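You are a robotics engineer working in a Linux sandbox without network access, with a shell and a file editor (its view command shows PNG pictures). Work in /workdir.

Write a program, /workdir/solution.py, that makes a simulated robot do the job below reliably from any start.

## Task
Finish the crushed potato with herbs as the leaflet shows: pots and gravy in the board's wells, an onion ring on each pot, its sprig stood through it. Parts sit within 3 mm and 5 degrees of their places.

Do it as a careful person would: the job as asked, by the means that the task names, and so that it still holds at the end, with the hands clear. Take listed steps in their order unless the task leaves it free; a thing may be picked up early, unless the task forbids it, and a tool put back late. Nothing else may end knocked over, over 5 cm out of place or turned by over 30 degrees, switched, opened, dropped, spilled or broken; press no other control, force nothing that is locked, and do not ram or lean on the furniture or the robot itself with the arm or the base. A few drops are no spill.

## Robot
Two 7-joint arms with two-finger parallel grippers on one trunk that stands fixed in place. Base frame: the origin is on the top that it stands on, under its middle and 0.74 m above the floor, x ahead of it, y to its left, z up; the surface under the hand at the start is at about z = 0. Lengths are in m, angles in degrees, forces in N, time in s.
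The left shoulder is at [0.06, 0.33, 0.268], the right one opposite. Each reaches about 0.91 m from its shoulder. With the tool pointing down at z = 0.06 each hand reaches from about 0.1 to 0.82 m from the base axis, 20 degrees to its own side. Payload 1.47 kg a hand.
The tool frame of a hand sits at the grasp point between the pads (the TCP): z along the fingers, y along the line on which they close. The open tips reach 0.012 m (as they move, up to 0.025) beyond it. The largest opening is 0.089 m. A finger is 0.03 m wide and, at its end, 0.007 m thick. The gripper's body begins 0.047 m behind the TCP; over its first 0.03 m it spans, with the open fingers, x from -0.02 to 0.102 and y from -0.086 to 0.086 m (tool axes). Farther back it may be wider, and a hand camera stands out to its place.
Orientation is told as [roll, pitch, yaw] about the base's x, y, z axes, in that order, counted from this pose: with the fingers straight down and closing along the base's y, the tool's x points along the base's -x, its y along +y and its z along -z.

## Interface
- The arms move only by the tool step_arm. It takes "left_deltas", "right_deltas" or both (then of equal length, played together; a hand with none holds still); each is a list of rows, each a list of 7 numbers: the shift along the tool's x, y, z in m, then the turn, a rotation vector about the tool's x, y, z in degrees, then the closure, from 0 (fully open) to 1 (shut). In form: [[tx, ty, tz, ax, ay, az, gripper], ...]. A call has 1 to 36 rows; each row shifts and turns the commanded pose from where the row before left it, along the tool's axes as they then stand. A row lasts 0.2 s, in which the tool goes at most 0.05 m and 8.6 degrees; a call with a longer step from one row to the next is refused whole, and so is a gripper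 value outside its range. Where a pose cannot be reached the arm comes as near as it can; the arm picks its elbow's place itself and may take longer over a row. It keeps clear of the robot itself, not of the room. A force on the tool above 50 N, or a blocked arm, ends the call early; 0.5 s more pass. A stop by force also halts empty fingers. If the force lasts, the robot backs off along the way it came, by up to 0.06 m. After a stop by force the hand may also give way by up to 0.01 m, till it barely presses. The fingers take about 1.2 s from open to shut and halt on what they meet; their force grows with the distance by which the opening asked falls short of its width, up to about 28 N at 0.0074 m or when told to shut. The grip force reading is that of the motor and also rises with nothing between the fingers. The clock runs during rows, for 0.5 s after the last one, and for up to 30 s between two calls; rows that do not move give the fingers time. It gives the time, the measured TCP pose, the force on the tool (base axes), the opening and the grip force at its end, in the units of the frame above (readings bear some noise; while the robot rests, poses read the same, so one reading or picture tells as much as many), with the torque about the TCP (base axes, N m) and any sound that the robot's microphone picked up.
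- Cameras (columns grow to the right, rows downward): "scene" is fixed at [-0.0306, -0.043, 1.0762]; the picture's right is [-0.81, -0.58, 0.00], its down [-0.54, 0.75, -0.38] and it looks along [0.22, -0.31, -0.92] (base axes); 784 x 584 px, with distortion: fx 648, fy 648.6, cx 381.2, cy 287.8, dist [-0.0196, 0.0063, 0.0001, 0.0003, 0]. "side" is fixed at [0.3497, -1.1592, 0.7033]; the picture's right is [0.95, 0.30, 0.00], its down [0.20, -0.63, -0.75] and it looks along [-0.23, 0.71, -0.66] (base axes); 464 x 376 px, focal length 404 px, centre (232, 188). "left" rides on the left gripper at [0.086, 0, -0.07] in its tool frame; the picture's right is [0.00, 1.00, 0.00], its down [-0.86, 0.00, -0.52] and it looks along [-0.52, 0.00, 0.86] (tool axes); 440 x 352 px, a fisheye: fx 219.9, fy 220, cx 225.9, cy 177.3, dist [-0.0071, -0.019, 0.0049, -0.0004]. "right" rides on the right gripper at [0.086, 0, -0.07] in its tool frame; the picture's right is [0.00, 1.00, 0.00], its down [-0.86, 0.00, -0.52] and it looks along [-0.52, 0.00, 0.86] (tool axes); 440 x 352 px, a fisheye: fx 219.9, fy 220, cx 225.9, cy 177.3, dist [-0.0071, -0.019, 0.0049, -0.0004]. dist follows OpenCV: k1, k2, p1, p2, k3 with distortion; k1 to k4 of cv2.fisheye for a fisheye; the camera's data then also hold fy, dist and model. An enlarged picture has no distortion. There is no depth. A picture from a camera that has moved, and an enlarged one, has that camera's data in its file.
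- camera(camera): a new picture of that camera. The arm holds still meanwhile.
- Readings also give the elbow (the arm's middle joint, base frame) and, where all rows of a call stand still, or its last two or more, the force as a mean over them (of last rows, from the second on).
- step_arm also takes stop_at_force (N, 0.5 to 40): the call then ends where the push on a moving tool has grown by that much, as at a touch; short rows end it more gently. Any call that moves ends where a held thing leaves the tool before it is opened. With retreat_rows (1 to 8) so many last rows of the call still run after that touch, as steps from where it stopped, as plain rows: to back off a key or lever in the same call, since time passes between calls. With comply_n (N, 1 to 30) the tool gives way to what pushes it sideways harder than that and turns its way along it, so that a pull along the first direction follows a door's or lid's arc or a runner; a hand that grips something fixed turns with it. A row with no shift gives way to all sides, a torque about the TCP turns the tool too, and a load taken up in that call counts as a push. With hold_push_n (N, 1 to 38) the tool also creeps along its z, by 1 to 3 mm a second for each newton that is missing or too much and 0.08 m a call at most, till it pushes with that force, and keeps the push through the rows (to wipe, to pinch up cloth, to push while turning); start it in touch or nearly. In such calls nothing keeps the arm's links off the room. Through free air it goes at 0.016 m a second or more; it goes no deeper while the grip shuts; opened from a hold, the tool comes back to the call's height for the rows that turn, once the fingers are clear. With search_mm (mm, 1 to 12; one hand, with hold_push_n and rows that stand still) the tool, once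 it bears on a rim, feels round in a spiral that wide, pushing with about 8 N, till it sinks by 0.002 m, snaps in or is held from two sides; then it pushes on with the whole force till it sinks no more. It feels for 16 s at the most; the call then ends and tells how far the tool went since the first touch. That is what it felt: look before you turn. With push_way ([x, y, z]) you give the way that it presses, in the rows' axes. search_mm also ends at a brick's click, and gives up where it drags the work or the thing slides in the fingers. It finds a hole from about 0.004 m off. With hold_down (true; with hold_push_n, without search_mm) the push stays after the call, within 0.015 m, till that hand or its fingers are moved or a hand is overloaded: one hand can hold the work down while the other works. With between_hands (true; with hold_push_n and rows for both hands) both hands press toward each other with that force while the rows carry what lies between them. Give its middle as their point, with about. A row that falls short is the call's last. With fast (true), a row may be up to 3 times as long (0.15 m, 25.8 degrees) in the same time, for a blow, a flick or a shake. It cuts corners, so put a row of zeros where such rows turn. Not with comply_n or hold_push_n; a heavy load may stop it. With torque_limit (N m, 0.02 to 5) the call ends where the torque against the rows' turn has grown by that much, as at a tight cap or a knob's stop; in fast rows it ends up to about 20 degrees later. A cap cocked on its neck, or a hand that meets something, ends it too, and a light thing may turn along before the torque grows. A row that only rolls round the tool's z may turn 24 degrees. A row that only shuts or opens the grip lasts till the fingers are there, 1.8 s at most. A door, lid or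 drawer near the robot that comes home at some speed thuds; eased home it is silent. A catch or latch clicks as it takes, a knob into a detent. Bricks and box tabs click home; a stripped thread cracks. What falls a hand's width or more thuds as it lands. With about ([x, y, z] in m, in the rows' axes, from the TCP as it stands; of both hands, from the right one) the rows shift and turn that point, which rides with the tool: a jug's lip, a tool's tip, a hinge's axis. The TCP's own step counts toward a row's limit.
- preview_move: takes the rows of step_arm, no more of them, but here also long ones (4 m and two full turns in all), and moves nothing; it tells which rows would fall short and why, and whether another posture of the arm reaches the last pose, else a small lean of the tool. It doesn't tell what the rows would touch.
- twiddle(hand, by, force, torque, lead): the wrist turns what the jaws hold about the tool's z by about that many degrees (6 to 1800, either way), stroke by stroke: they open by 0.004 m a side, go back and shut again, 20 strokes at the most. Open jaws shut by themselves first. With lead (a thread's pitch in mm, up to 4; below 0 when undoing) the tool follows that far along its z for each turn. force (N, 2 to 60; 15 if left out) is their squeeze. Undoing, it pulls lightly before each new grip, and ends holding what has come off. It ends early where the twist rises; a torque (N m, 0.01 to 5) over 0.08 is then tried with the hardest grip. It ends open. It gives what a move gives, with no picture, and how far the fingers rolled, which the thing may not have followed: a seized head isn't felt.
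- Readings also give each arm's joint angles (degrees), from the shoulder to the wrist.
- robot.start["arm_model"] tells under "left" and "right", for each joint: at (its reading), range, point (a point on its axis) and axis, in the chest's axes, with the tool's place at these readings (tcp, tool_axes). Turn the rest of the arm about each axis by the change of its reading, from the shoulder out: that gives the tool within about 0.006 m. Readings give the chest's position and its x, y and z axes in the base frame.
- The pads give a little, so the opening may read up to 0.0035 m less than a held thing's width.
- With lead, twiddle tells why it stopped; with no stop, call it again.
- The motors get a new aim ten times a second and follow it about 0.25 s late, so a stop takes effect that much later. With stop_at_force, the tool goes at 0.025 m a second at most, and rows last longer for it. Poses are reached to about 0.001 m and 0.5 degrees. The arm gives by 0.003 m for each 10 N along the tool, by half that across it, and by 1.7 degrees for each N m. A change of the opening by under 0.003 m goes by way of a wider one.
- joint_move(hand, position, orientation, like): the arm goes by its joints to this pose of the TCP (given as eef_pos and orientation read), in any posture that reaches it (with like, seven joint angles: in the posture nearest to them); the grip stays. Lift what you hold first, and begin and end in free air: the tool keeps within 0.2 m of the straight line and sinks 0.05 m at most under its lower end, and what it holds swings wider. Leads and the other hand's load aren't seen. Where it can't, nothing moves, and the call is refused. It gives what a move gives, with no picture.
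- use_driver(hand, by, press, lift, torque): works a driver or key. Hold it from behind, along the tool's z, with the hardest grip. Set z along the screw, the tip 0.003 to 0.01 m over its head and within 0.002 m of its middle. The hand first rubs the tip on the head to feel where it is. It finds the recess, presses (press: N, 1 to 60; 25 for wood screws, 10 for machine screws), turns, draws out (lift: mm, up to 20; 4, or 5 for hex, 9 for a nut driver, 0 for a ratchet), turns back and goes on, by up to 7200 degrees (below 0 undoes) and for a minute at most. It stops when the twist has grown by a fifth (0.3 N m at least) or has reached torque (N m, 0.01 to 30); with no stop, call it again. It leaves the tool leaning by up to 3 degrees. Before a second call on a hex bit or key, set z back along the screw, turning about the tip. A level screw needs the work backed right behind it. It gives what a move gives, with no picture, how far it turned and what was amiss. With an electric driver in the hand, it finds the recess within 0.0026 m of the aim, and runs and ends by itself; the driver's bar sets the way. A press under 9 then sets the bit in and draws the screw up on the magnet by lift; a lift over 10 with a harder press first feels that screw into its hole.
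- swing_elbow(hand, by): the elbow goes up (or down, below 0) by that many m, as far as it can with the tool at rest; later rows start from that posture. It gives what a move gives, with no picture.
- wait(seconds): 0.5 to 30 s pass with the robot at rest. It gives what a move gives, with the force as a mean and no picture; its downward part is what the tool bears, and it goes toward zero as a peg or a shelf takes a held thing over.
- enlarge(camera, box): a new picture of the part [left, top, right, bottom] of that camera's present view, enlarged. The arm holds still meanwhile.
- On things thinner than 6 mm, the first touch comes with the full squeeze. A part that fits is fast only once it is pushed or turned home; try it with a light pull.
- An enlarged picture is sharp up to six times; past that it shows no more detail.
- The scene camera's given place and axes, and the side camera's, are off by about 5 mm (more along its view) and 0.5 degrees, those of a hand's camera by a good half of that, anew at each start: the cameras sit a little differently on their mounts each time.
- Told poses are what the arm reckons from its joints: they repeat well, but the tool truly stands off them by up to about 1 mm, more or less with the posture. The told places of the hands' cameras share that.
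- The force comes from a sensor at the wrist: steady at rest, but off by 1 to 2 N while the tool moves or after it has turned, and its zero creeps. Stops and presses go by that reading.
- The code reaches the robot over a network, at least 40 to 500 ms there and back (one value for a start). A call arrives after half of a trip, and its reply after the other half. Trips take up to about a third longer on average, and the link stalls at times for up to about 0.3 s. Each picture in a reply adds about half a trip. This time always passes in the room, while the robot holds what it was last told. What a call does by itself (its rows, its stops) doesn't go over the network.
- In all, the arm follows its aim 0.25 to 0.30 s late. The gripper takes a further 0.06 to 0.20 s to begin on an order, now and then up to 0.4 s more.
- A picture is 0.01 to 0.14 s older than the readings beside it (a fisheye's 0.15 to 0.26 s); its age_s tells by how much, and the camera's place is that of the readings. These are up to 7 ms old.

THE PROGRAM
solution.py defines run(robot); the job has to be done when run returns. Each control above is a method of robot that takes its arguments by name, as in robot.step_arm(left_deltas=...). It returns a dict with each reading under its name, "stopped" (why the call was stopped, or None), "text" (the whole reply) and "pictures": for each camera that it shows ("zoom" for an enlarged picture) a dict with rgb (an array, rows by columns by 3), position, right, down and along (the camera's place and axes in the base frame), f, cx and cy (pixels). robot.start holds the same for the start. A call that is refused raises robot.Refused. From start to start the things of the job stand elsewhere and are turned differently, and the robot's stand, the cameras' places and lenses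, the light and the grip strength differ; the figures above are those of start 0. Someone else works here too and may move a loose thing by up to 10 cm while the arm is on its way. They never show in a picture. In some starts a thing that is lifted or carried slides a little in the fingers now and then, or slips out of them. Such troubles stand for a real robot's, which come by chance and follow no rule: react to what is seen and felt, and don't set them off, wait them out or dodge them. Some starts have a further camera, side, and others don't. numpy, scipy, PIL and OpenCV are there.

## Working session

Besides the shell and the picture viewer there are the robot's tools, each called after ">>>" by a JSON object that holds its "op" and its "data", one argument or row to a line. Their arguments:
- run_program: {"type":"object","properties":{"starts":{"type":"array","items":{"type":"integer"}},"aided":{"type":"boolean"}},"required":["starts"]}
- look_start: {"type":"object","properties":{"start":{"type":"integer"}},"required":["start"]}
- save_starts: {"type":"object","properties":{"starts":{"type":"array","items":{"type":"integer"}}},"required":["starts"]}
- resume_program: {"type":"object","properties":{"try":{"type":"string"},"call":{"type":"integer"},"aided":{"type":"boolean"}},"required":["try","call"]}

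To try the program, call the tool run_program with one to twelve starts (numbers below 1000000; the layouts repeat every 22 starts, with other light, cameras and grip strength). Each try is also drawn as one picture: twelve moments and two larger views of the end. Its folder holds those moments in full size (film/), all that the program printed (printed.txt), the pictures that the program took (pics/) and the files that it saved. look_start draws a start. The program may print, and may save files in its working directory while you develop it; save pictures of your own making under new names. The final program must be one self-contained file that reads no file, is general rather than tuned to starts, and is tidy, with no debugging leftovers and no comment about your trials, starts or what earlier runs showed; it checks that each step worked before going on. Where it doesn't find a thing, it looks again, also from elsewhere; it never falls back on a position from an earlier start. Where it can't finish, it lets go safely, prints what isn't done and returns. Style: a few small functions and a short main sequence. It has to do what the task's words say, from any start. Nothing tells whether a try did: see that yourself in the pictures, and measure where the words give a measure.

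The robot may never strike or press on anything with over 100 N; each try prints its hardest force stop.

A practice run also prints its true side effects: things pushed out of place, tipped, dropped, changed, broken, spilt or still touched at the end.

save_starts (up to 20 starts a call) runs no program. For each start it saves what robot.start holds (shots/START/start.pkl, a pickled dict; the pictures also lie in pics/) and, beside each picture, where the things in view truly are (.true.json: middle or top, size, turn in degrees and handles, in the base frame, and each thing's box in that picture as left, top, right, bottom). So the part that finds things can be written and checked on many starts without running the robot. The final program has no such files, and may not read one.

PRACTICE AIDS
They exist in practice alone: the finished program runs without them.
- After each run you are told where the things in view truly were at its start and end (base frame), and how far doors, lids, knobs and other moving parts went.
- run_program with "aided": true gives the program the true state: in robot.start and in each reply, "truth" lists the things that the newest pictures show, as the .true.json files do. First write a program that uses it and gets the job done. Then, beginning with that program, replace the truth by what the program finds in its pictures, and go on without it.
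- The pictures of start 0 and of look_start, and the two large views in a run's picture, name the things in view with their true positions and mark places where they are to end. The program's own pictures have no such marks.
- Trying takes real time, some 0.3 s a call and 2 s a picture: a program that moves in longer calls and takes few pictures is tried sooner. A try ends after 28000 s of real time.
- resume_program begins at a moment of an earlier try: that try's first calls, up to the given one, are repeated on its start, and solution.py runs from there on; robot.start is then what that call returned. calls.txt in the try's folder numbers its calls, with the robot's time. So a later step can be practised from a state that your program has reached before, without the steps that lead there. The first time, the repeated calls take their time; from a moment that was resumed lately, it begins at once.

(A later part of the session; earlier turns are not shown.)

```bash
cd /workdir && wc -l src/*.py && cat src/a_*.py src/b_*.py src/c_*.py
```

```text
  104 src/a_geom.py
   83 src/b_kin.py
   99 src/c_things.py
   41 src/d_view.py
  102 src/e_fit.py
   85 src/f_arm.py
  266 src/g_plan.py
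  131 src/h_look.py
  171 src/i_survey.py
  190 src/j_job.py
 1272 total
"""Plate the potato tasting board: pots, gravy, onion rings, then the sprigs.

Lengths are in metres, angles in degrees, poses are 4 x 4 matrices in the base frame.
"""
from contextlib import suppress
from dataclasses import dataclass, replace
from functools import cached_property
from operator import attrgetter, itemgetter

import cv2
import numpy as np
from scipy.ndimage import map_coordinates
from scipy.sparse.csgraph import shortest_path
from scipy.spatial.distance import cdist
from scipy.spatial.transform import Rotation

norm = np.linalg.norm
X, Y, Z = np.eye(3)


class Setback(Exception):
    """A step did not work out; the robot has to look again."""


# ---------------------------------------------------------------- geometry

def turn(axis, degrees):
    """Rotation about axis 0, 1 or 2; a stack of them for an array of angles."""
    a, i, j = np.radians(degrees), (axis + 1) % 3, (axis + 2) % 3
    T = np.tile(np.eye(4), np.shape(a) + (1, 1))
    T[..., i, i] = T[..., j, j] = np.cos(a)
    T[..., j, i], T[..., i, j] = np.sin(a), -np.sin(a)
    return T


def shift(vector):
    T = np.eye(4)
    T[:3, 3] = vector
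    return T


def twist(rotvec):
    T = np.eye(4)
    T[:3, :3] = Rotation.from_rotvec(rotvec, degrees=True).as_matrix()
    return T


def spin(T):
    return Rotation.from_matrix(T[:3, :3]).as_rotvec(degrees=True)


def between(a, b):
    """Pose b as seen from pose a."""
    return np.linalg.inv(a) @ b


def apply(T, points):
    """Move points by a pose; a fourth column (a ball's radius) is kept."""
    points = np.array(points, float)
    points[..., :3] = points[..., :3] @ T[:3, :3].T + T[:3, 3]
    return points


def unit(v):
    return v / (norm(v, axis=-1, keepdims=True) + 1e-12)


def wrap(degrees):
    return (degrees + 180) % 360 - 180


def bearing(v):
    return np.degrees(np.arctan2(v[..., 1], v[..., 0]))


def lean(T):
    return np.degrees(np.arccos(np.clip(T[2, 2], -1, 1)))


def pointed(T, axis):
    """The pose turned the shortest way so that its z lies along the axis."""
    pivot = np.cross(T[:3, 2], axis)
    angle = np.degrees(np.arctan2(norm(pivot), T[:3, 2] @ axis))
    return T @ twist(T[:3, :3].T @ unit(pivot) * angle)


def lattice(*axes):
    return np.stack(np.meshgrid(*axes, indexing="ij"), -1).reshape(-1, len(axes)).astype(float)


def circle(radius, z, n=72):
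    a = np.linspace(-np.pi, np.pi, n, endpoint=False)
    return np.stack([radius * np.cos(a), radius * np.sin(a), z + 0 * a], 1)


def balls(points, radius):
    return np.c_[points, np.full(len(points), radius)]


def gap(a, b):
    """Smallest distance between two sets of balls."""
    return ((cdist(a[:, :3], b[:, :3]) - b[:, 3]).min(1) - a[:, 3]).min()


# ---------------------------------------------------------------- the robot's build

UPPER_ARM, FOREARM, WRIST = np.array([[.0525, 0, .293], [-.0775, 0, .3425], [-.076, 0, .2468]])
LOWEST = np.array([-175, -116, -175, -3, -175, -95, -175])
HIGHEST = np.array([175, 118, 175, 181, 175, 178, 175])
PARKED = np.array([-90., -10, 0, 110, 0, 80, 0])
OPEN = .089
MOUNT = shift([.0863, 0, -.0704]) @ turn(1, -31.14) @ turn(2, 90)
FARTHEST = .68  # how far ahead the arms may go: the top ends at a wall
TRUNK = np.r_[balls(lattice([0], [0], [.02, .06]), .05),
              balls(lattice([-.03, 0, .03, .055], [-.012, .012], [.105]), .024),
              balls(lattice([-.07], [0], np.arange(0, 1, .04)), .04),
              balls(lattice([.06], [-.33, .33], np.arange(0, .2, .03)), .052),
              balls(lattice([.06], [-.33, .33], [-.025]), .072)]
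KEEP_OUT = balls(lattice([.06], [-.33, .33], np.linspace(.05, .2, 6)), np.tile([.086] * 3 + [.072] * 3, 2))


def attitude(heading, tilt):
    """Fingers down, the camera's side toward the heading, then tipped so that the camera rises."""
    return turn(2, heading) @ turn(1, -tilt) @ turn(0, 180)


def fingertip(opening):
    """How far the tips reach beyond the TCP at this opening."""
    return np.interp(opening, [0, .02, .036, .058, .075, OPEN], [.0245, .025, .0245, .0217, .0175, .012])


def hand_balls(opening):
    y, tip = opening / 2 + .004, fingertip(opening)
    return np.r_[balls(lattice([-.011, 0, .011], [-y, y], tip - np.array([.004, .016, .028])), .004),
                 balls(lattice([0], [-y - .006, y + .006], [tip - .045]), .016),
                 balls(lattice([0], [-y - .017, y + .017], [tip - .07]), .021),
                 balls(lattice([0], [-.035, 0, .035], [-.09]), .03),
                 balls(lattice([0], [-.012, .012], [-.12, -.15]), .042),
                 balls(lattice([-.04], [-.012, .012], [-.102, -.125]), .02),
                 balls(np.linspace(MOUNT[:3, 3] - .006 * Z, [.04, 0, -.125], 4), [.024, .012, .012, .012])]


def shoulder(side):
    return np.array([.06, .33 * side, .268])


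def forward(side, joints):
    """The tool's pose and balls round the links. side is 1 for left, -1 for right."""
    q = joints * np.resize([-side, 1], 7)
    upper = shift(shoulder(side)) @ turn(2, q[0]) @ turn(1, q[1]) @ turn(2, q[2])
    fore = upper @ shift(UPPER_ARM) @ turn(1, q[3])
    wrist = fore @ shift(FOREARM) @ turn(2, q[4]) @ turn(1, q[5])
    links = np.r_[apply(upper, [[0, 0, 0, .085], [0, 0, .1, .08], [0, 0, .2, .06]]),
                  apply(fore, [[0, 0, 0, .09], [-.06, 0, .06, .075], [-.0775, 0, .13, .055],
                               [-.0775, 0, .2, .05], [-.0775, 0, .27, .065], [-.0775, 0, .3425, .075]]),
                  apply(wrist, [[-.076, 0, z, .045] for z in (-.01, .03, .07)])]
    return wrist @ shift(WRIST) @ turn(2, q[6] + 180), links


def postures(side, tool):
    """Joint angles that give this tool pose, solved for a fan of last-joint angles."""
    q7, branch = lattice(np.arange(-135, 136, 3), [1, -1]).T
    wrist = tool @ turn(2, 180 - q7) @ shift(-WRIST)
    d = np.einsum("nji,nj->ni", wrist[:, :3, :3], wrist[:, :3, 3] - shoulder(side))
    a, b = norm(UPPER_ARM), norm(FOREARM)
    with np.errstate(invalid="ignore"):
        q4 = np.degrees(np.arccos(UPPER_ARM @ FOREARM / (a * b))
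                        + np.arccos(((d * d).sum(1) - a * a - b * b) / (2 * a * b)))
        v = turn(1, -q4)[:, :3, :3] @ UPPER_ARM + FOREARM
        q6 = wrap(np.degrees(branch * np.arccos(v[:, 2] / norm(d[:, ::2], axis=1))) - bearing(d[:, ::-2]))
    q5 = wrap(bearing(v) - bearing(np.einsum("nij,nj->ni", turn(1, q6)[:, :3, :3], d)))
    R = wrist @ turn(1, -q6) @ turn(2, -q5) @ turn(1, -q4)
    s = -np.sign(R[:, 2, :1])
    q1, q3 = bearing(s * R[:, :2, 2]), bearing(s * R[:, 2, :2] * [-1, 1])
    q2 = s[:, 0] * np.degrees(np.arccos(np.clip(R[:, 2, 2], -1, 1)))
    q = np.stack([q1, q2, q3, q4, q5, q6, q7], 1) * np.resize([-side, 1], 7)
    return q[((q > LOWEST + 4) & (q < HIGHEST - 4)).all(1)]


def strain(q):
    """How awkward postures are: twisted, near a joint's end, stretched out or low in the elbow."""
    room = np.minimum(q - LOWEST, HIGHEST - q)
    return (((q[..., ::2] / [150, 60, 110, 130]) ** 2).sum(-1)
            + (np.maximum(0, 1.5 - room / 12) ** 2).sum(-1) + np.maximum(0, 3 - q[..., 3] / 22) ** 2
            + np.maximum(0, abs(q[..., 1]) / 20 - 3) ** 2)


# ---------------------------------------------------------------- the things of the job

@dataclass(eq=False)
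class Kind:
    """A sort of thing. Its origin is the middle of its foot, its z points up when it stands."""
    body: np.ndarray          # balls that fill it
    edges: list = ()          # its outline, see edge()
    width: float = 0          # between the pads
    hold: float = 0           # height at which it is held
    below: float = 0          # how far the fingers may reach under that point
    sunk: float = 0           # how deep it stands in a hole
    keyed: bool = False       # its turn about z matters
    rough: float = .0002      # how far its outline strays from the model
    stretch: float = .004     # and by what share its size does


def edge(points, out, radius=0, facing=(-.71, .71)):
    """Points along a corner that looks toward out, rounded with the radius about them.

    It shows where the cosine between out and the way to the eye lies within facing:
    by default, where it is part of the silhouette.
    """
    return np.c_[points, unit(np.gradient(points, axis=0)), unit(out + 0 * points),
                 np.tile([radius, *facing], (len(points), 1))]


def hoop(points, outward, upward, *rest):
    return edge(points, outward * unit(points - points.mean(0)) + upward * Z, *rest)


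def tube(radius, low, high, n):
    return np.vstack([edge(lattice([0], [0], np.linspace(low, high, n)), out, radius) for out in (X, Y, -X, -Y)])


def lip(radius):
    points = circle(radius, .0598, 90)
    return points + unit(points * [1, 1, 0]) * .0038 * np.exp(-((bearing(points)[:, None] + 90) / 17.5) ** 2)


def block(length, width, height, feet=0, holes=(), r=.008):
    x, y = (np.linspace(r - s / 2, s / 2 - r, int(s / .012)) for s in (length, width))
    corners = np.array([[1, 1, 2], [-1, 1, 2], [-1, -1, 2], [1, -1, 2]]) * [length, width, height] / 2
    sides = [(np.linspace(a, b, 20), unit((a + b) * [1, 1, 0])) for a, b in zip(corners, np.roll(corners, 1, 0))]
    edges = [edge(p, out + Z, *SHARP) for p, out in sides]
    edges += [edge(p - (height - feet) * Z, out - Z) for p, out in sides]
    edges += [hoop(circle(radius, height) + at * X, -1, 1, *SHARP) for at, radius in holes]
    return Kind(balls(lattice(x, y, [height - r]), r), edges, keyed=True, rough=.0004, stretch=.002)


def drum(radius, heights, r):
    return balls(np.vstack([circle(radius - r, z, 10) for z in heights]), r)


def sprig(length, stalk, r, width):
    body = np.r_[balls(lattice([0], [0], np.arange(.003, stalk, .006)), .003),
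                 balls(lattice([0], [0], np.linspace(stalk + .012, length - .012, 4)), width / 2)]
    return Kind(body, [tube(r, .002, .044, 40), hoop(circle(r - .0005, .0005, 24), 1, -1, .0005)],
                width, stalk + .017, .012, .024, rough=.00015)


SHARP = 0, (-.7, 1)
BORE, PLAY = .02, .0012  # depth of the hole in the potato, and the room round a stem in it
SLOPE = np.radians(1.8)  # the lean at which a sprig is left resting in it
WELLS = (-.125, -.035, .055, .14)
BOARD = block(.36, .12, .03, .006, zip(WELLS, (.0295, .0295, .0295, .0238)))
STAND, SLATE = block(.17, .05, .028), block(.2, .075, .005)
LEAFLET = Kind(apply(turn(0, 60), balls(lattice(np.linspace(-.21, .21, 18), np.linspace(0, .3, 13), [-.01]), .02)))
POT = Kind(drum(.028, [.01, .023, .036], .009),
           [hoop(circle(.0266, .0443), 1, 1, .0012), hoop(circle(.0265, .0443), -1, 1, .0012),
            hoop(circle(.0259, .0435, 48), -1, 1, 0, (.8, 1)), hoop(circle(.0269, .0024, 48), 1, -1, .001),
            tube(.0278, .01, .04, 8)], .055, .031, .013, .012)
POURER = Kind(drum(.023, [.01, .03, .05], .009),
              [hoop(lip(.0183), -1, 1, *SHARP), hoop(lip(.0206), 1, 1, *SHARP),
               hoop(circle(.0214, .0027, 48), 1, -1, .001), tube(.0232, .018, .034, 8)], .044, .031, .013, .012, True)
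RING = Kind(drum(.018, [.006], .006),
            [hoop(circle(.0154, .009), 1, 1, .0032), hoop(circle(.0137, .0092), -1, 1, .0032),
             hoop(circle(.0154, .0028), 1, -1, .0032), hoop(circle(.0135, .0032, 36), -1, -1, .0032, (-.7, -.3))],
            .036, .006, .0048, rough=.0004, stretch=.025)
PARSLEY, BASIL, ROSEMARY = SPRIGS = (sprig(.082, .048, .00173, .034), sprig(.086, .048, .00177, .033),
                                     sprig(.103, .06, .0016, .023))
FINGERS = Kind(None, [edge(np.linspace(a, b, n) * [1, side, 1], Z, 0, (-1, 1)) for side in (1, -1) for a, b, n in [
    ([.014, .047, .012], [.014, .0505, .012], 10), ([.012, .0458, .012], [-.014, .0458, .012], 20),
    ([-.016, .0458, .01], [-.016, .0458, -.018], 20), ([.014, .0525, .01], [.014, .0525, 0], 10)]], stretch=0)

# Each part's step in the leaflet, its kind, what it goes on, and its place there.
PARTS = {"red pot": (2, POT, "board", [WELLS[0], 0, .018]),
         "black pot": (2, POT, "board", [WELLS[1], 0, .018]),
         "blue pot": (2, POT, "board", [WELLS[2], 0, .018]),
         "gravy": (3, POURER, "board", [WELLS[3], 0, .018]),
         "first ring": (4, RING, "red pot", [0, 0, .045]),
         "second ring": (4, RING, "black pot", [0, 0, .045]),
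         "third ring": (4, RING, "blue pot", [0, 0, .045]),
         "basil": (5, BASIL, "black pot", [0, 0, .02]),
         "parsley": (5, PARSLEY, "red pot", [0, 0, .02]),
         "rosemary": (5, ROSEMARY, "blue pot", [0, 0, .02])}
STEP, KINDS, BASE, SEAT = (dict(zip(PARTS, column)) for column in zip(*PARTS.values()))
RINGS = [name for name in PARTS if KINDS[name] is RING]
KINDS.update(board=BOARD, stand=STAND, slate=SLATE, leaflet=LEAFLET)
```

```bash
cd /workdir && cat src/d_*.py src/e_*.py
```

```text
# ---------------------------------------------------------------- pictures

class View:
    """A picture, the camera's pose, and balls for whatever may stand in the line of sight."""

    def __init__(self, picture, pose, slack=.0007):
        self.picture, self.pose, self.eye, self.screen = picture, pose, pose[:3, 3], np.zeros((0, 4))
        self.slip, self.slack = np.zeros(2), slack  # its known shift in pixels, and the doubt left in metres

    def project(self, points):
        p, d = self.picture, (points - self.eye) @ self.pose[:3, :3]
        if p.get("model") == "fisheye":
            angle = np.minimum(np.arctan2(norm(d[..., :2], axis=-1, keepdims=True), d[..., 2:]), 1.6)
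            flat = unit(d[..., :2]) * angle * np.polyval([*p["dist"][::-1], 1], angle ** 2)
        else:
            flat = d[..., :2] / np.maximum(d[..., 2:], 1e-3)
        return flat * [p["f"], p.get("fy", p["f"])] + [p["cx"] - .5, p["cy"] - .5] + self.slip

    def shows(self, points):
        size = np.array(self.picture["rgb"].shape[1::-1])
        inside = (abs(self.project(points) - size / 2) < size / 2 - 5).all(1)
        return inside & (unit(points - self.eye) @ self.pose[:3, 2] > .52) & ~hidden(self.eye, points, self.screen)

    @cached_property
    def slopes(self):
        """For twelve directions, how fast the colour changes and how much that is like an edge (0 to 1)."""
        tone = np.log(cv2.GaussianBlur(self.picture["rgb"].astype("f4"), (0, 0), 1) + 20)
        tone += 1.5 * (tone - tone.mean(2, keepdims=True))
        dy, dx = np.gradient(tone, axis=(0, 1))
        slope = np.array([norm(x * dx + y * dy, axis=2) for x, y, _ in circle(1, 0, 24)[:12].tolist()])
        return slope, slope / (slope + np.roll(slope, 6, 0) + 2 * np.median(slope) + .003)


def hidden(eye, points, screen):
    """Which points have one of the balls between them and the eye."""
    to_ball = screen[:, :3] - eye
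    along = unit(points - eye) @ to_ball.T
    miss = (to_ball ** 2).sum(1) - along ** 2
    return ((miss < screen[:, 3] ** 2) & (along > .04) & (along < norm(points - eye, axis=1)[:, None] - .004)).any(1)


# ---------------------------------------------------------------- measuring

SEEN = .45  # share of its outline that must show for a thing to count as seen


def outline(edges, eye):
    """The points of these edges that show from the eye, and their tangents."""
    points, tangent, out, radius, low, high = np.split(np.vstack(edges), [3, 6, 9, 10, 11], 1)
    across = unit(np.cross(tangent, eye - points))
    facing = (np.cross(across, tangent) * out).sum(1, keepdims=True)
    points = points + radius * across * np.sign((across * out).sum(1, keepdims=True))
    return np.stack([points, points + .0005 * tangent])[:, ((facing >= low) & (facing <= high))[:, 0]]


def trace(view, pose, line):
    """An outline's pixels, their normals, and the nearest of the twelve directions."""
    pixels, ahead = view.project(apply(pose, line))
    normals = unit(ahead - pixels)[:, ::-1] * [1, -1]
    return pixels, normals, np.rint(bearing(normals) / 15).astype(int) % 12


def slide_search(view, poses, line, pivot, span):
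    """For each pose, the best score of its outline when slid over the picture, and that slide."""
    step = int(span / 11) + 1
    slides = lattice(*[np.arange(-11, 12) * step] * 2).astype(int)
    maps = np.array([cv2.dilate(m, np.ones((step + 1 | 1,) * 2)) for m in view.slopes[1]])
    maps = np.pad(maps, [(0, 0), (1, 1), (1, 1)])
    home = view.project(apply(poses[0], pivot))
    for pose in poses:
        pixels, _, way = trace(view, pose, line[:, ::1 + len(line[0]) // 120])
        back = home - view.project(apply(pose, pivot))
        u, v = np.clip(np.rint(pixels + back + 1).astype(int) + slides[:, None], 0, np.array(maps.shape[:0:-1]) - 1).T
        scores = maps[way[:, None], v, u].mean(0) - .1 * (norm(slides, axis=1) / span) ** 2
        yield scores.max(), *(back + slides[scores.argmax()])


def nearest_edges(view, pose, line, span):
    """How many pixels along its normal each point of an outline has to go to an edge, and how clear that is."""
    pixels, normals, way = trace(view, pose, line)
    steps = np.arange(-int(2 * span) - 2, int(2 * span) + 3)
    u, v = (pixels + steps[:, None, None] * normals).T
    slope, clear = (map_coordinates(m, [way[:, None] + 0 * u, v, u], order=1) for m in view.slopes)
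    before, here, after = slope[:, :-2], slope[:, 1:-1], slope[:, 2:]
    clear = clear[:, 1:-1] * (here > before) * (here >= after)
    exact = steps[1:-1] + (after - before) / np.maximum(4 * here - 2 * before - 2 * after, 1e-6)
    best = np.arange(len(u)), (clear ** 2 / (1 + (steps[1:-1] / span) ** 2)).argmax(1)
    return exact[best], clear[best]


def fit(views, kind, pose, frame, doubt, screen=np.zeros((0, 4)), floor=-1):
    """The pose at which a thing's outline lies on the views' edges, and the share of it that does.

    doubt tells how far the thing may be off along and about the axes of the frame.
    Nothing shows behind the screen or below the floor; the share is NaN if that leaves nothing to see.
    Each view may be shifted by its slack, and keeps that shift if the fit is good.
    """
    def moved(x):
        size = np.diag(1 + x[6] * kind.stretch * np.array([1, 1, 1, 0]))
        return frame @ shift(x[:3] * doubt[:3]) @ twist(x[3:6] * doubt[3:]) @ size @ between(frame, pose)

    def visible(view, T):
        line = outline(kind.edges, apply(np.linalg.inv(T), view.eye))
        points = apply(T, line[0])
        return line[:, view.shows(points) & (points[:, 2] > floor) & ~hidden(view.eye, points, screen)]

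    views = [view for view in views if len(visible(view, pose)[0]) > 15]
    if not views:
        return pose, np.nan
    lines, slips = [visible(view, pose) for view in views], np.array([view.slip for view in views])
    scales = np.array([view.picture["f"] / ((frame[:3, 3] - view.eye) @ view.pose[:3, 2]) for view in views])
    slacks = np.array([[view.slack] for view in views]) * scales[:, None]

    tries = np.r_[np.zeros((1, 7)), np.random.default_rng(0).normal(size=(120, 7))]
    found = np.array([list(slide_search(view, list(map(moved, tries)), line, between(pose, frame)[:3, 3],
                                        2.5 * (max(doubt[:3]) + view.slack) * scale))
                      for view, line, scale in zip(views, lines, scales)])
    best = (found[..., 0].mean(0) - .004 * (tries ** 2).sum(1)).argmax()
    x = np.r_[tries[best], (found[:, best, 1:] / slacks).ravel()]

    for span in (5, 4, 3, 2, 2, 1.5, 1.5, 1.5):
        A, b, hits = [np.eye(len(x))], [-x], []
        for i, view in enumerate(views):
            view.slip = slips[i] + x[7 + 2 * i:9 + 2 * i] * slacks[i]
            line, noise = visible(view, moved(x)), np.hypot(.5, kind.rough * scales[i])
            pixels, normals, _ = trace(view, moved(x), line)
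            miss, clear = nearest_edges(view, moved(x), line, span * noise)
            J = np.zeros((len(miss), len(x)))
            J[:, 7 + 2 * i:9 + 2 * i] = normals * slacks[i]
            for k, dx in enumerate(np.eye(7) * 1e-3):
                J[:, k] = ((view.project(apply(moved(x[:7] + dx), line[0])) - pixels) * normals).sum(1) * 1e3
            weight = .5 * clear / np.hypot(noise, 2 * miss ** 2 / (span * noise) / span)
            A.append(J * weight[:, None])
            b.append(miss * weight)
            hits.extend((abs(miss) < 1.5 * noise) & (clear > .5))
        x = x + np.linalg.lstsq(np.vstack(A), np.concatenate(b), rcond=None)[0]

    share = sum(hits) / max(len(hits), 20) * (abs(x).max() < 4.5)
    for view, slip in zip(views, slips):
        view.slip, view.slack = (view.slip, .0002) if share > SEEN else (slip, view.slack)
    return moved(np.r_[x[:6], 0]), share
```

```bash
cd /workdir && cat src/f_*.py src/g_*.py
```

```text
# ---------------------------------------------------------------- one arm

class Arm:
    def __init__(self, robot, hand):
        self.robot, self.hand, self.side = robot, hand, 1 if hand == "left" else -1
        self.closure, self.mount, self.shunned = 0., MOUNT, []
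        self.errand = self.load = None  # the move that it is on, and the balls of what it holds
        self.read(robot.start)
        self.offset = (self.tool @ MOUNT)[:3, 3] - robot.camera(camera=hand)["pictures"][hand]["position"]

    def read(self, reply):
        """Keep the readings of a reply and tell why the call stopped, if it did."""
        roll, pitch, yaw = reply[self.hand + "_orientation"]
        self.tool = shift(reply[self.hand + "_eef_pos"]) @ turn(2, yaw) @ turn(1, pitch) @ turn(0, roll) @ turn(1, 180)
        self.joints = np.array(reply[self.hand + "_joint angles"])
        self.opening = reply[self.hand + "_grip_width"]
        return reply["stopped"]

    def play(self, rows, **options):
        for i in range(0, len(rows), 36):
            deltas = [[*map(float, row), self.closure] for row in rows[i:i + 36]]
            stopped = self.read(self.robot.step_arm(**{self.hand + "_deltas": deltas}, **options))
            if stopped:
                return stopped

    def glide(self, goal, touch=None):
        """Go in a straight line; with touch (N), slowly and only until something is met."""
        step = between(self.tool, goal)
        n = int(max(norm(step[:3, 3]) / (.003 if touch else .02), norm(spin(step)) / 5)) + 1
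        rows = [np.r_[step[:3, 3] @ twist(spin(step) * i / n)[:3, :3], spin(step)] / n for i in range(n)]
        return self.play(rows, **({"stop_at_force": touch} if touch else {}))

    def go(self, goal):
        stopped = self.glide(goal)
        if stopped or norm((goal - self.tool)[:3, 3]) > .004 or norm(spin(between(goal, self.tool))) > 2:
            raise Setback(stopped or f"the {self.hand} arm fell short")

    def rise(self, height):
        self.glide(shift(height * Z) @ self.tool)

    def grip(self, opening):
        self.closure = float(1 - opening / OPEN)
        self.play(np.zeros((2, 6)))

    def swing(self, joints, halvings=2):
        """Go to a posture by the joints, in halves where it is refused as a whole; tell what stopped it."""
        goal = forward(self.side, joints)[0]
        angles = Rotation.from_matrix((goal @ turn(1, 180))[:3, :3]).as_euler("xyz", degrees=True)
        try:
            return self.read(self.robot.joint_move(hand=self.hand, position=goal[:3, 3].tolist(),
                                                   orientation=angles.tolist(), like=joints.tolist()))
        except self.robot.Refused as why:
            if not halvings:
                return str(why)
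        return self.swing((self.joints + joints) / 2, halvings - 1) or self.swing(joints, halvings - 1)

    def shape(self, joints=None, opening=None):
        """The tool's pose and balls round the fingers, the hand, its load and the links, in this order."""
        tool, links = forward(self.side, self.joints if joints is None else joints)
        hand = hand_balls(self.opening if opening is None else opening)
        return tool, np.r_[apply(tool, hand if self.load is None else np.r_[hand, self.load]), links]

    def calibrate(self, views):
        """Find how the camera really sits on the hand from its open fingers, and correct the views."""
        own = [View(view.picture, MOUNT, slack=1e-5) for view in views]
        error, share = fit(own, FINGERS, np.eye(4), np.eye(4), np.array([.003, .003, .004, .3, .3, .3]))
        before, self.mount = self.mount, between(error, MOUNT) if share > SEEN else self.mount
        for view in views:
            view.pose[:] = view.pose @ between(before, self.mount)

    def view(self, points=None):
        """A picture from the hand's camera, enlarged round the points if any are given."""
        picture = self.robot.start["pictures"][self.hand]
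        if points is None:
            picture = self.robot.camera(camera=self.hand)["pictures"][self.hand]
        else:
            size = np.array(picture["rgb"].shape[1::-1])
            pixels = View(picture, self.tool @ self.mount).project(points)
            corners = np.clip(pixels.min(0) - 18, 0, size - 30), np.clip(pixels.max(0) + 18, 30, size)
            picture = self.robot.enlarge(camera=self.hand, box=np.ravel(corners).astype(int).tolist())["pictures"]["zoom"]
        told = shift(picture["position"] + self.offset)
        told[:3, :3] = np.c_[picture["right"], picture["down"], picture["along"]]
        return View(picture, told @ between(MOUNT, self.mount))


# ---------------------------------------------------------------- planning

HOVER, SLACK, AWKWARD = .07, .016, 5.5
FINGER_BALLS, LINK_BALLS = 18, 12
FRINGE = [0, 0, 0, .003]  # closes the gaps between a hand's balls to sight


class Cell:
    """The two arms, the pose of every thing as last seen, and the parts seen to sit right."""

    def __init__(self, robot):
        self.arms, self.poses, self.done = [Arm(robot, "left"), Arm(robot, "right")], {}, set()
        self.random = np.random.default_rng(0)

    def other(self, arm):
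        return self.arms[arm is self.arms[0]]

    def place(self, name):
        return self.poses[BASE[name]] @ shift(SEAT[name])

    def bodies(self, *but):
        return np.vstack([TRUNK, KEEP_OUT] + [apply(T, KINDS[n].body) for n, T in self.poses.items() if n not in but])

    def obstacles(self, arm, *but, parked=False):
        """The things, the other arm with the berth it needs, and whatever may stand beside the job."""
        other = np.r_[self.other(arm).shape(PARKED if parked else None)[1], TRUNK[TRUNK[:, 1] * arm.side < -.1]]
        ys = [T[1, 3] for T in self.poses.values()] or [-1, 1]
        beyond = np.r_[min(ys) - np.arange(.36, 1, .12), max(ys) + np.arange(.36, 1, .12)]
        return np.r_[self.bodies(*but), other[other[:, 2] > .04] + [0, 0, 0, .035],
                     balls(lattice(np.arange(0, .7, .12), beyond, [.1]), .14)]


def clearance(shape, obstacles):
    """Room between an arm's balls and the obstacles, the table, the wall and its own upper arm."""
    hand, upper, fore = np.split(shape, [-LINK_BALLS, 3 - LINK_BALLS])
    moving = np.r_[hand, fore]
    return min(gap(moving, obstacles), gap(hand, upper),
               (moving[:, 2] - moving[:, 3]).min(), FARTHEST - (moving[:, 0] + moving[:, 3]).max())


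def crowding(arm, joints, opening, obstacles, room):
    """What it costs to come this near to the obstacles; the fingertips may come nearer than the rest."""
    fingers, rest = np.split(arm.shape(joints, opening)[1], [FINGER_BALLS])
    near, far = gap(fingers, obstacles), clearance(rest, obstacles)
    if near < room - .004 or far < room or (fingers[:, 2] < fingers[:, 3]).any():
        return np.inf
    return 200 * max(0, .005 - near) + 2500 * max(0, .03 - far) ** 2


def reach(arm, tool, opening, obstacles, room=.005):
    """The cost and joint angles of the easiest posture that is clear at this tool pose."""
    q = postures(arm.side, tool)
    for joints in q[np.argsort(strain(q))[:2]]:
        cost = strain(joints) + crowding(arm, joints, opening, obstacles, room)
        if cost < np.inf:
            return cost + 2 * sum(abs(joints - failed).max() < 25 for failed in arm.shunned), joints
    return np.inf, None


def reach_down(arm, tool, opening, obstacles):
    """The cost of coming straight down to this tool pose, and the posture from which to begin."""
    cost, low = reach(arm, tool, opening, obstacles)
    q = postures(arm.side, shift(HOVER * Z) @ tool) if cost < np.inf else []
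    if not len(q):
        return np.inf, None
    extra = (norm(q - low, axis=1) / 70) ** 2 + strain(q) / 4 + ((180 - lean(tool)) / 50) ** 2
    high = q[extra.argmin()]
    return cost + extra.min() + crowding(arm, high, opening, obstacles, .005) / 2, high


def waypoints(arm, a, b):
    """Postures round the way from a to b: the tool higher or aside, the arm drawn up, or the joints out of step."""
    first, last = arm.shape(a)[0], arm.shape(b)[0]
    for share, lift in lattice([0, .3, .7, 1], [0, .04, .11, .22]):
        tool = shift(share * (last - first)[:3, 3] + lift * Z) @ first @ twist(share * spin(between(first, last)))
        out = (tool[:3, 3] - shoulder(arm.side)) * [1, 1, 0]
        for aside in (0 * X, .2 * unit(out) - .6 * out, .1 * X, -.1 * X, .1 * Y, -.1 * Y):
            options = postures(arm.side, shift(aside) @ tool)
            if len(options):
                yield options[(norm(options - a - share * (b - a), axis=1) + 30 * strain(options)).argmin()]
    for share, back, bend in lattice([0, .5, 1], [-15, -45], [130, 100]):
        for end in (a, b):
            yield np.r_[a[0] + share * (b - a)[0], back, 0, bend, end[4:]]
    for shares in np.random.default_rng(0).random((80, 8)):
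        yield np.maximum(a + shares[:7] * (b - a) - [0, 60 * shares[7], 0, 0, 0, 0, 0], LOWEST + 10)


def route(arm, goal, obstacles, level, berth=.02):
    """Postures that lead clear of everything to the goal; with level, without tipping the load further."""
    nodes = np.array([arm.joints, goal, PARKED, *waypoints(arm, arm.joints, goal)])
    tools, shapes = zip(*map(arm.shape, nodes))
    room = np.array([clearance(shape, obstacles) - .003 for shape in shapes[:2]])

    def clear(q):
        tool, shape = arm.shape(q)
        return (clearance(shape, obstacles) > min(berth, *(room + abs(q - nodes[:2]).max(1) / 2500))
                and tool[2, :3] @ tools[0][2, :3] >= np.cos(np.radians(level)))

    usable, heights = np.array([clear(q) for q in nodes]), np.array(tools)[:, 2, 3]
    costs = (25 + cdist(nodes, nodes) + 400 * np.maximum.outer(heights, heights)) * np.outer(usable, usable)
    for _ in range(600):
        toward_goal = shortest_path(costs, indices=1, return_predecessors=True)[1]
        path = [0]
        while toward_goal[path[-1]] >= 0:
            i, j = path[-1], toward_goal[path[-1]]
            if not all(map(clear, np.linspace(nodes[i], nodes[j], int(norm(nodes[i] - nodes[j]) / 3) + 2))):
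                costs[i, j] = costs[j, i] = 0
                costs[[k for k in (i, j) if k > 1]] *= 1.1
                break
            path.append(j)
        if path[-1] == 1:
            return nodes[path[1:]]
    if berth > .01:
        return route(arm, goal, obstacles, level, berth / 2)
    raise Setback(f"no clear way for the {arm.hand} arm")


def legs(arm, a, b):
    """Stops between two postures, so close that the tool goes nearly straight and a load tips little."""
    track = np.array([forward(arm.side, q)[0][:3] for q in np.linspace(a, b, 9)])
    bulge = abs(track - np.linspace(track[0], track[-1], 9))[..., 3]
    gentle = arm.closure < 1 or (track[:, 2, :3] @ track[0, 2, :3]).min() > np.cos(np.radians(20))
    if gentle and (bulge < [.08, .08, .025]).all() and abs(a - b)[:6].max() < 80:
        return [b]
    return legs(arm, a, (a + b) / 2) + legs(arm, (a + b) / 2, b)


def travel(cell, arm, goal, *but, level=180):
    if abs(goal - arm.joints).max() < 3:
        return
    arm.shunned.append(goal)
    for stop in route(arm, goal, cell.obstacles(arm, *but), level):
        for joints in legs(arm, arm.joints, stop):
            stopped = arm.swing(joints)
            if stopped:
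                raise Setback(stopped)
    arm.shunned.pop()


def park(cell, arm):
    if norm(arm.tool[:3, 3] - arm.shape(PARKED)[0][:3, 3]) > .02:
        travel(cell, arm, PARKED)


def grasps(kind, pose):
    """Tool poses in the part's frame that hold it as it lies, each with a penalty."""
    options = lattice(np.arange(0, 360, 15), np.arange(-40, 41, 10), [0, 1] if kind is RING else [0])
    if lean(pose) > 35:
        options = lattice(bearing(pose[2]) + np.array([0, 180, -15, 15, 165, 195]), np.arange(-150, 151, 7.5), [0, 1])
    for roll, tilt, scant in options:
        grasp = shift(kind.hold * Z) @ attitude(roll, tilt)
        up = (pose @ grasp)[2]
        pitch = np.degrees(np.arctan2(up[0], -up[2]))
        inward, below = .015 * max(0, 1 - abs(pitch) / 40), kind.below
        if scant:
            inward, below = (inward + .008, below) if kind is RING else (inward, below / 2)
        if abs(pitch) < (35 if scant and kind is RING else 62):
            low_side = -1 if pitch > 0 else 1
            corner = np.array([.015 * low_side, 0, fingertip(kind.width)])
            contact = corner + apply(turn(1, -pitch), [-low_side * inward, 0, -below])
            yield 1.5 * scant + 6 * abs(up[1]) + (kind is RING) * (pitch / 22) ** 2, grasp @ shift(-contact)


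@dataclass
class Move:
    """How to bring a part to a pose: the arm, its grasp, and the postures above both ends."""
    name: str
    cost: float = np.inf
    arm: Arm = None
    grasp: np.ndarray = None
    pick: np.ndarray = None
    place: np.ndarray = None
    goal: np.ndarray = None
    final: bool = True


COST = attrgetter("cost")


def pickups(cell, name, pose, limit=np.inf):
    """The ways to take the part up from this pose, cheapest first."""
    kind, moves = KINDS[name], []
    options = sorted(grasps(kind, pose), key=itemgetter(0))
    for arm in cell.arms:
        obstacles = cell.obstacles(arm, name, kind is RING and BASE[name], parked=True)
        for penalty, grasp in options:
            if penalty < limit:
                cost, joints = reach_down(arm, pose @ grasp, kind.width + SLACK, obstacles)
                moves.append(Move(name, cost + penalty, arm, grasp, joints))
    return sorted(moves, key=COST)


def plan(cell, name, moves, goal):
    """The cheapest of these pickups together with a way to put the part down at the goal."""
    kind, best, known = KINDS[name], Move(name), {}
    free = not kind.keyed and lean(goal) < 35
    obstacles = {arm: cell.obstacles(arm, name, kind is RING and BASE[name], parked=True) for arm in cell.arms}
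    for move in moves:
        if move.cost >= best.cost:
            break
        key = move.arm, *move.grasp[2 if free else slice(3), :3].round(3).ravel()
        if key not in known:
            known[key] = min((reach_down(move.arm, goal @ yaw @ move.grasp, kind.width + SLACK, obstacles[move.arm])
                              for yaw in turn(2, np.arange(0, 360 if free else 1, 15))), key=itemgetter(0))
        if move.cost + known[key][0] < best.cost:
            best = replace(move, cost=move.cost + known[key][0], place=known[key][1], goal=goal)
    return best


def stopover(cell, name, moves):
    """A move to a free spot on the table from which the part's place is easy to reach, at the cost of both."""
    kind, pose, bodies = KINDS[name], cell.poses[name], cell.bodies(name)
    spots = lattice(np.arange(.14, .5, .03), cell.poses["leaflet"][1, 3] + np.arange(-.36, .4, .03), [.03])
    spots = spots[apply(np.linalg.inv(cell.poses["leaflet"]), spots)[:, 1] < 0]
    room = (cdist(spots, bodies[:, :3]) - bodies[:, 3]).min(1)
    rests = [turn(2, bearing(cell.place(name)[:, 0]))]
    if kind in SPRIGS:
        rests = (shift(kind.width / 2 * Z) @ turn(2, np.arange(0, 360, 60)) @ turn(1, 90)
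                 @ turn(2, 180 - bearing(pose[2])) @ shift(-kind.hold * Z))
    best = Move(name)
    for _ in range(5):
        spot = spots[np.argmax(np.minimum(room, .1) - .08 * norm(spots - pose[:3, 3], axis=1) - (room < .05))]
        room[norm(spots - spot, axis=1) < .15] = -1
        for rest in shift(spot * [1, 1, 0]) @ np.array(rests):
            move = plan(cell, name, moves[:40], rest) if gap(apply(rest, kind.body), bodies) > .02 else Move(name)
            if move.cost + 2 < best.cost:
                move.cost += 1 + min(50, plan(cell, name, pickups(cell, name, rest, limit=1), cell.place(name)).cost)
                best = min(best, move, key=COST)
    return replace(best, final=False)


def choose_move(cell, name, direct=False):
    moves = pickups(cell, name, cell.poses[name])
    move = plan(cell, name, moves, cell.place(name))
    if move.cost > AWKWARD and not direct:
        move = min(move, stopover(cell, name, moves), key=COST)
    return move


def viewpoint(cell, arm, points, dislike, but):
    """A clear posture from which the camera sees the points; dislike rates the direction to the camera."""
    aims = [(0, -.12, .19), (0, -.12, .27), (-.7, -.15, .23), (.7, -.15, .23), (0, -.5, .23),
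            (-.7, -.15, .34), (.7, -.15, .34), (0, -.5, .34)]
    options = []
    for heading, tilt in lattice(np.arange(0, 360, 20), [-40, -20, 0, 20, 45]):
        for right, down, distance in aims:
            lens = attitude(heading, tilt) @ MOUNT
            sight = lens[:3, :3] @ unit(np.array([right, down, 1]))
            tool = shift(points.mean(0) - distance * sight - lens[:3, 3]) @ attitude(heading, tilt)
            options.append((dislike(-sight) + 12 * distance, tool))
    obstacles, screen = cell.obstacles(arm), np.r_[cell.bodies(*but), cell.other(arm).shape()[1] + FRINGE]
    least, best = np.inf, None
    for penalty, tool in sorted(options, key=itemgetter(0)):
        if penalty > least:
            break
        cost, joints = reach(arm, tool, arm.opening, obstacles, room=.025)
        if cost < np.inf:
            cost += penalty + abs(joints - arm.joints)[:6].max() / 100
            cost += 10 * hidden((tool @ MOUNT)[:3, 3], points, screen).mean()
            if cost < least:
                least, best = cost, joints
    if best is None:
        raise Setback("no place to look from")
    return best
```

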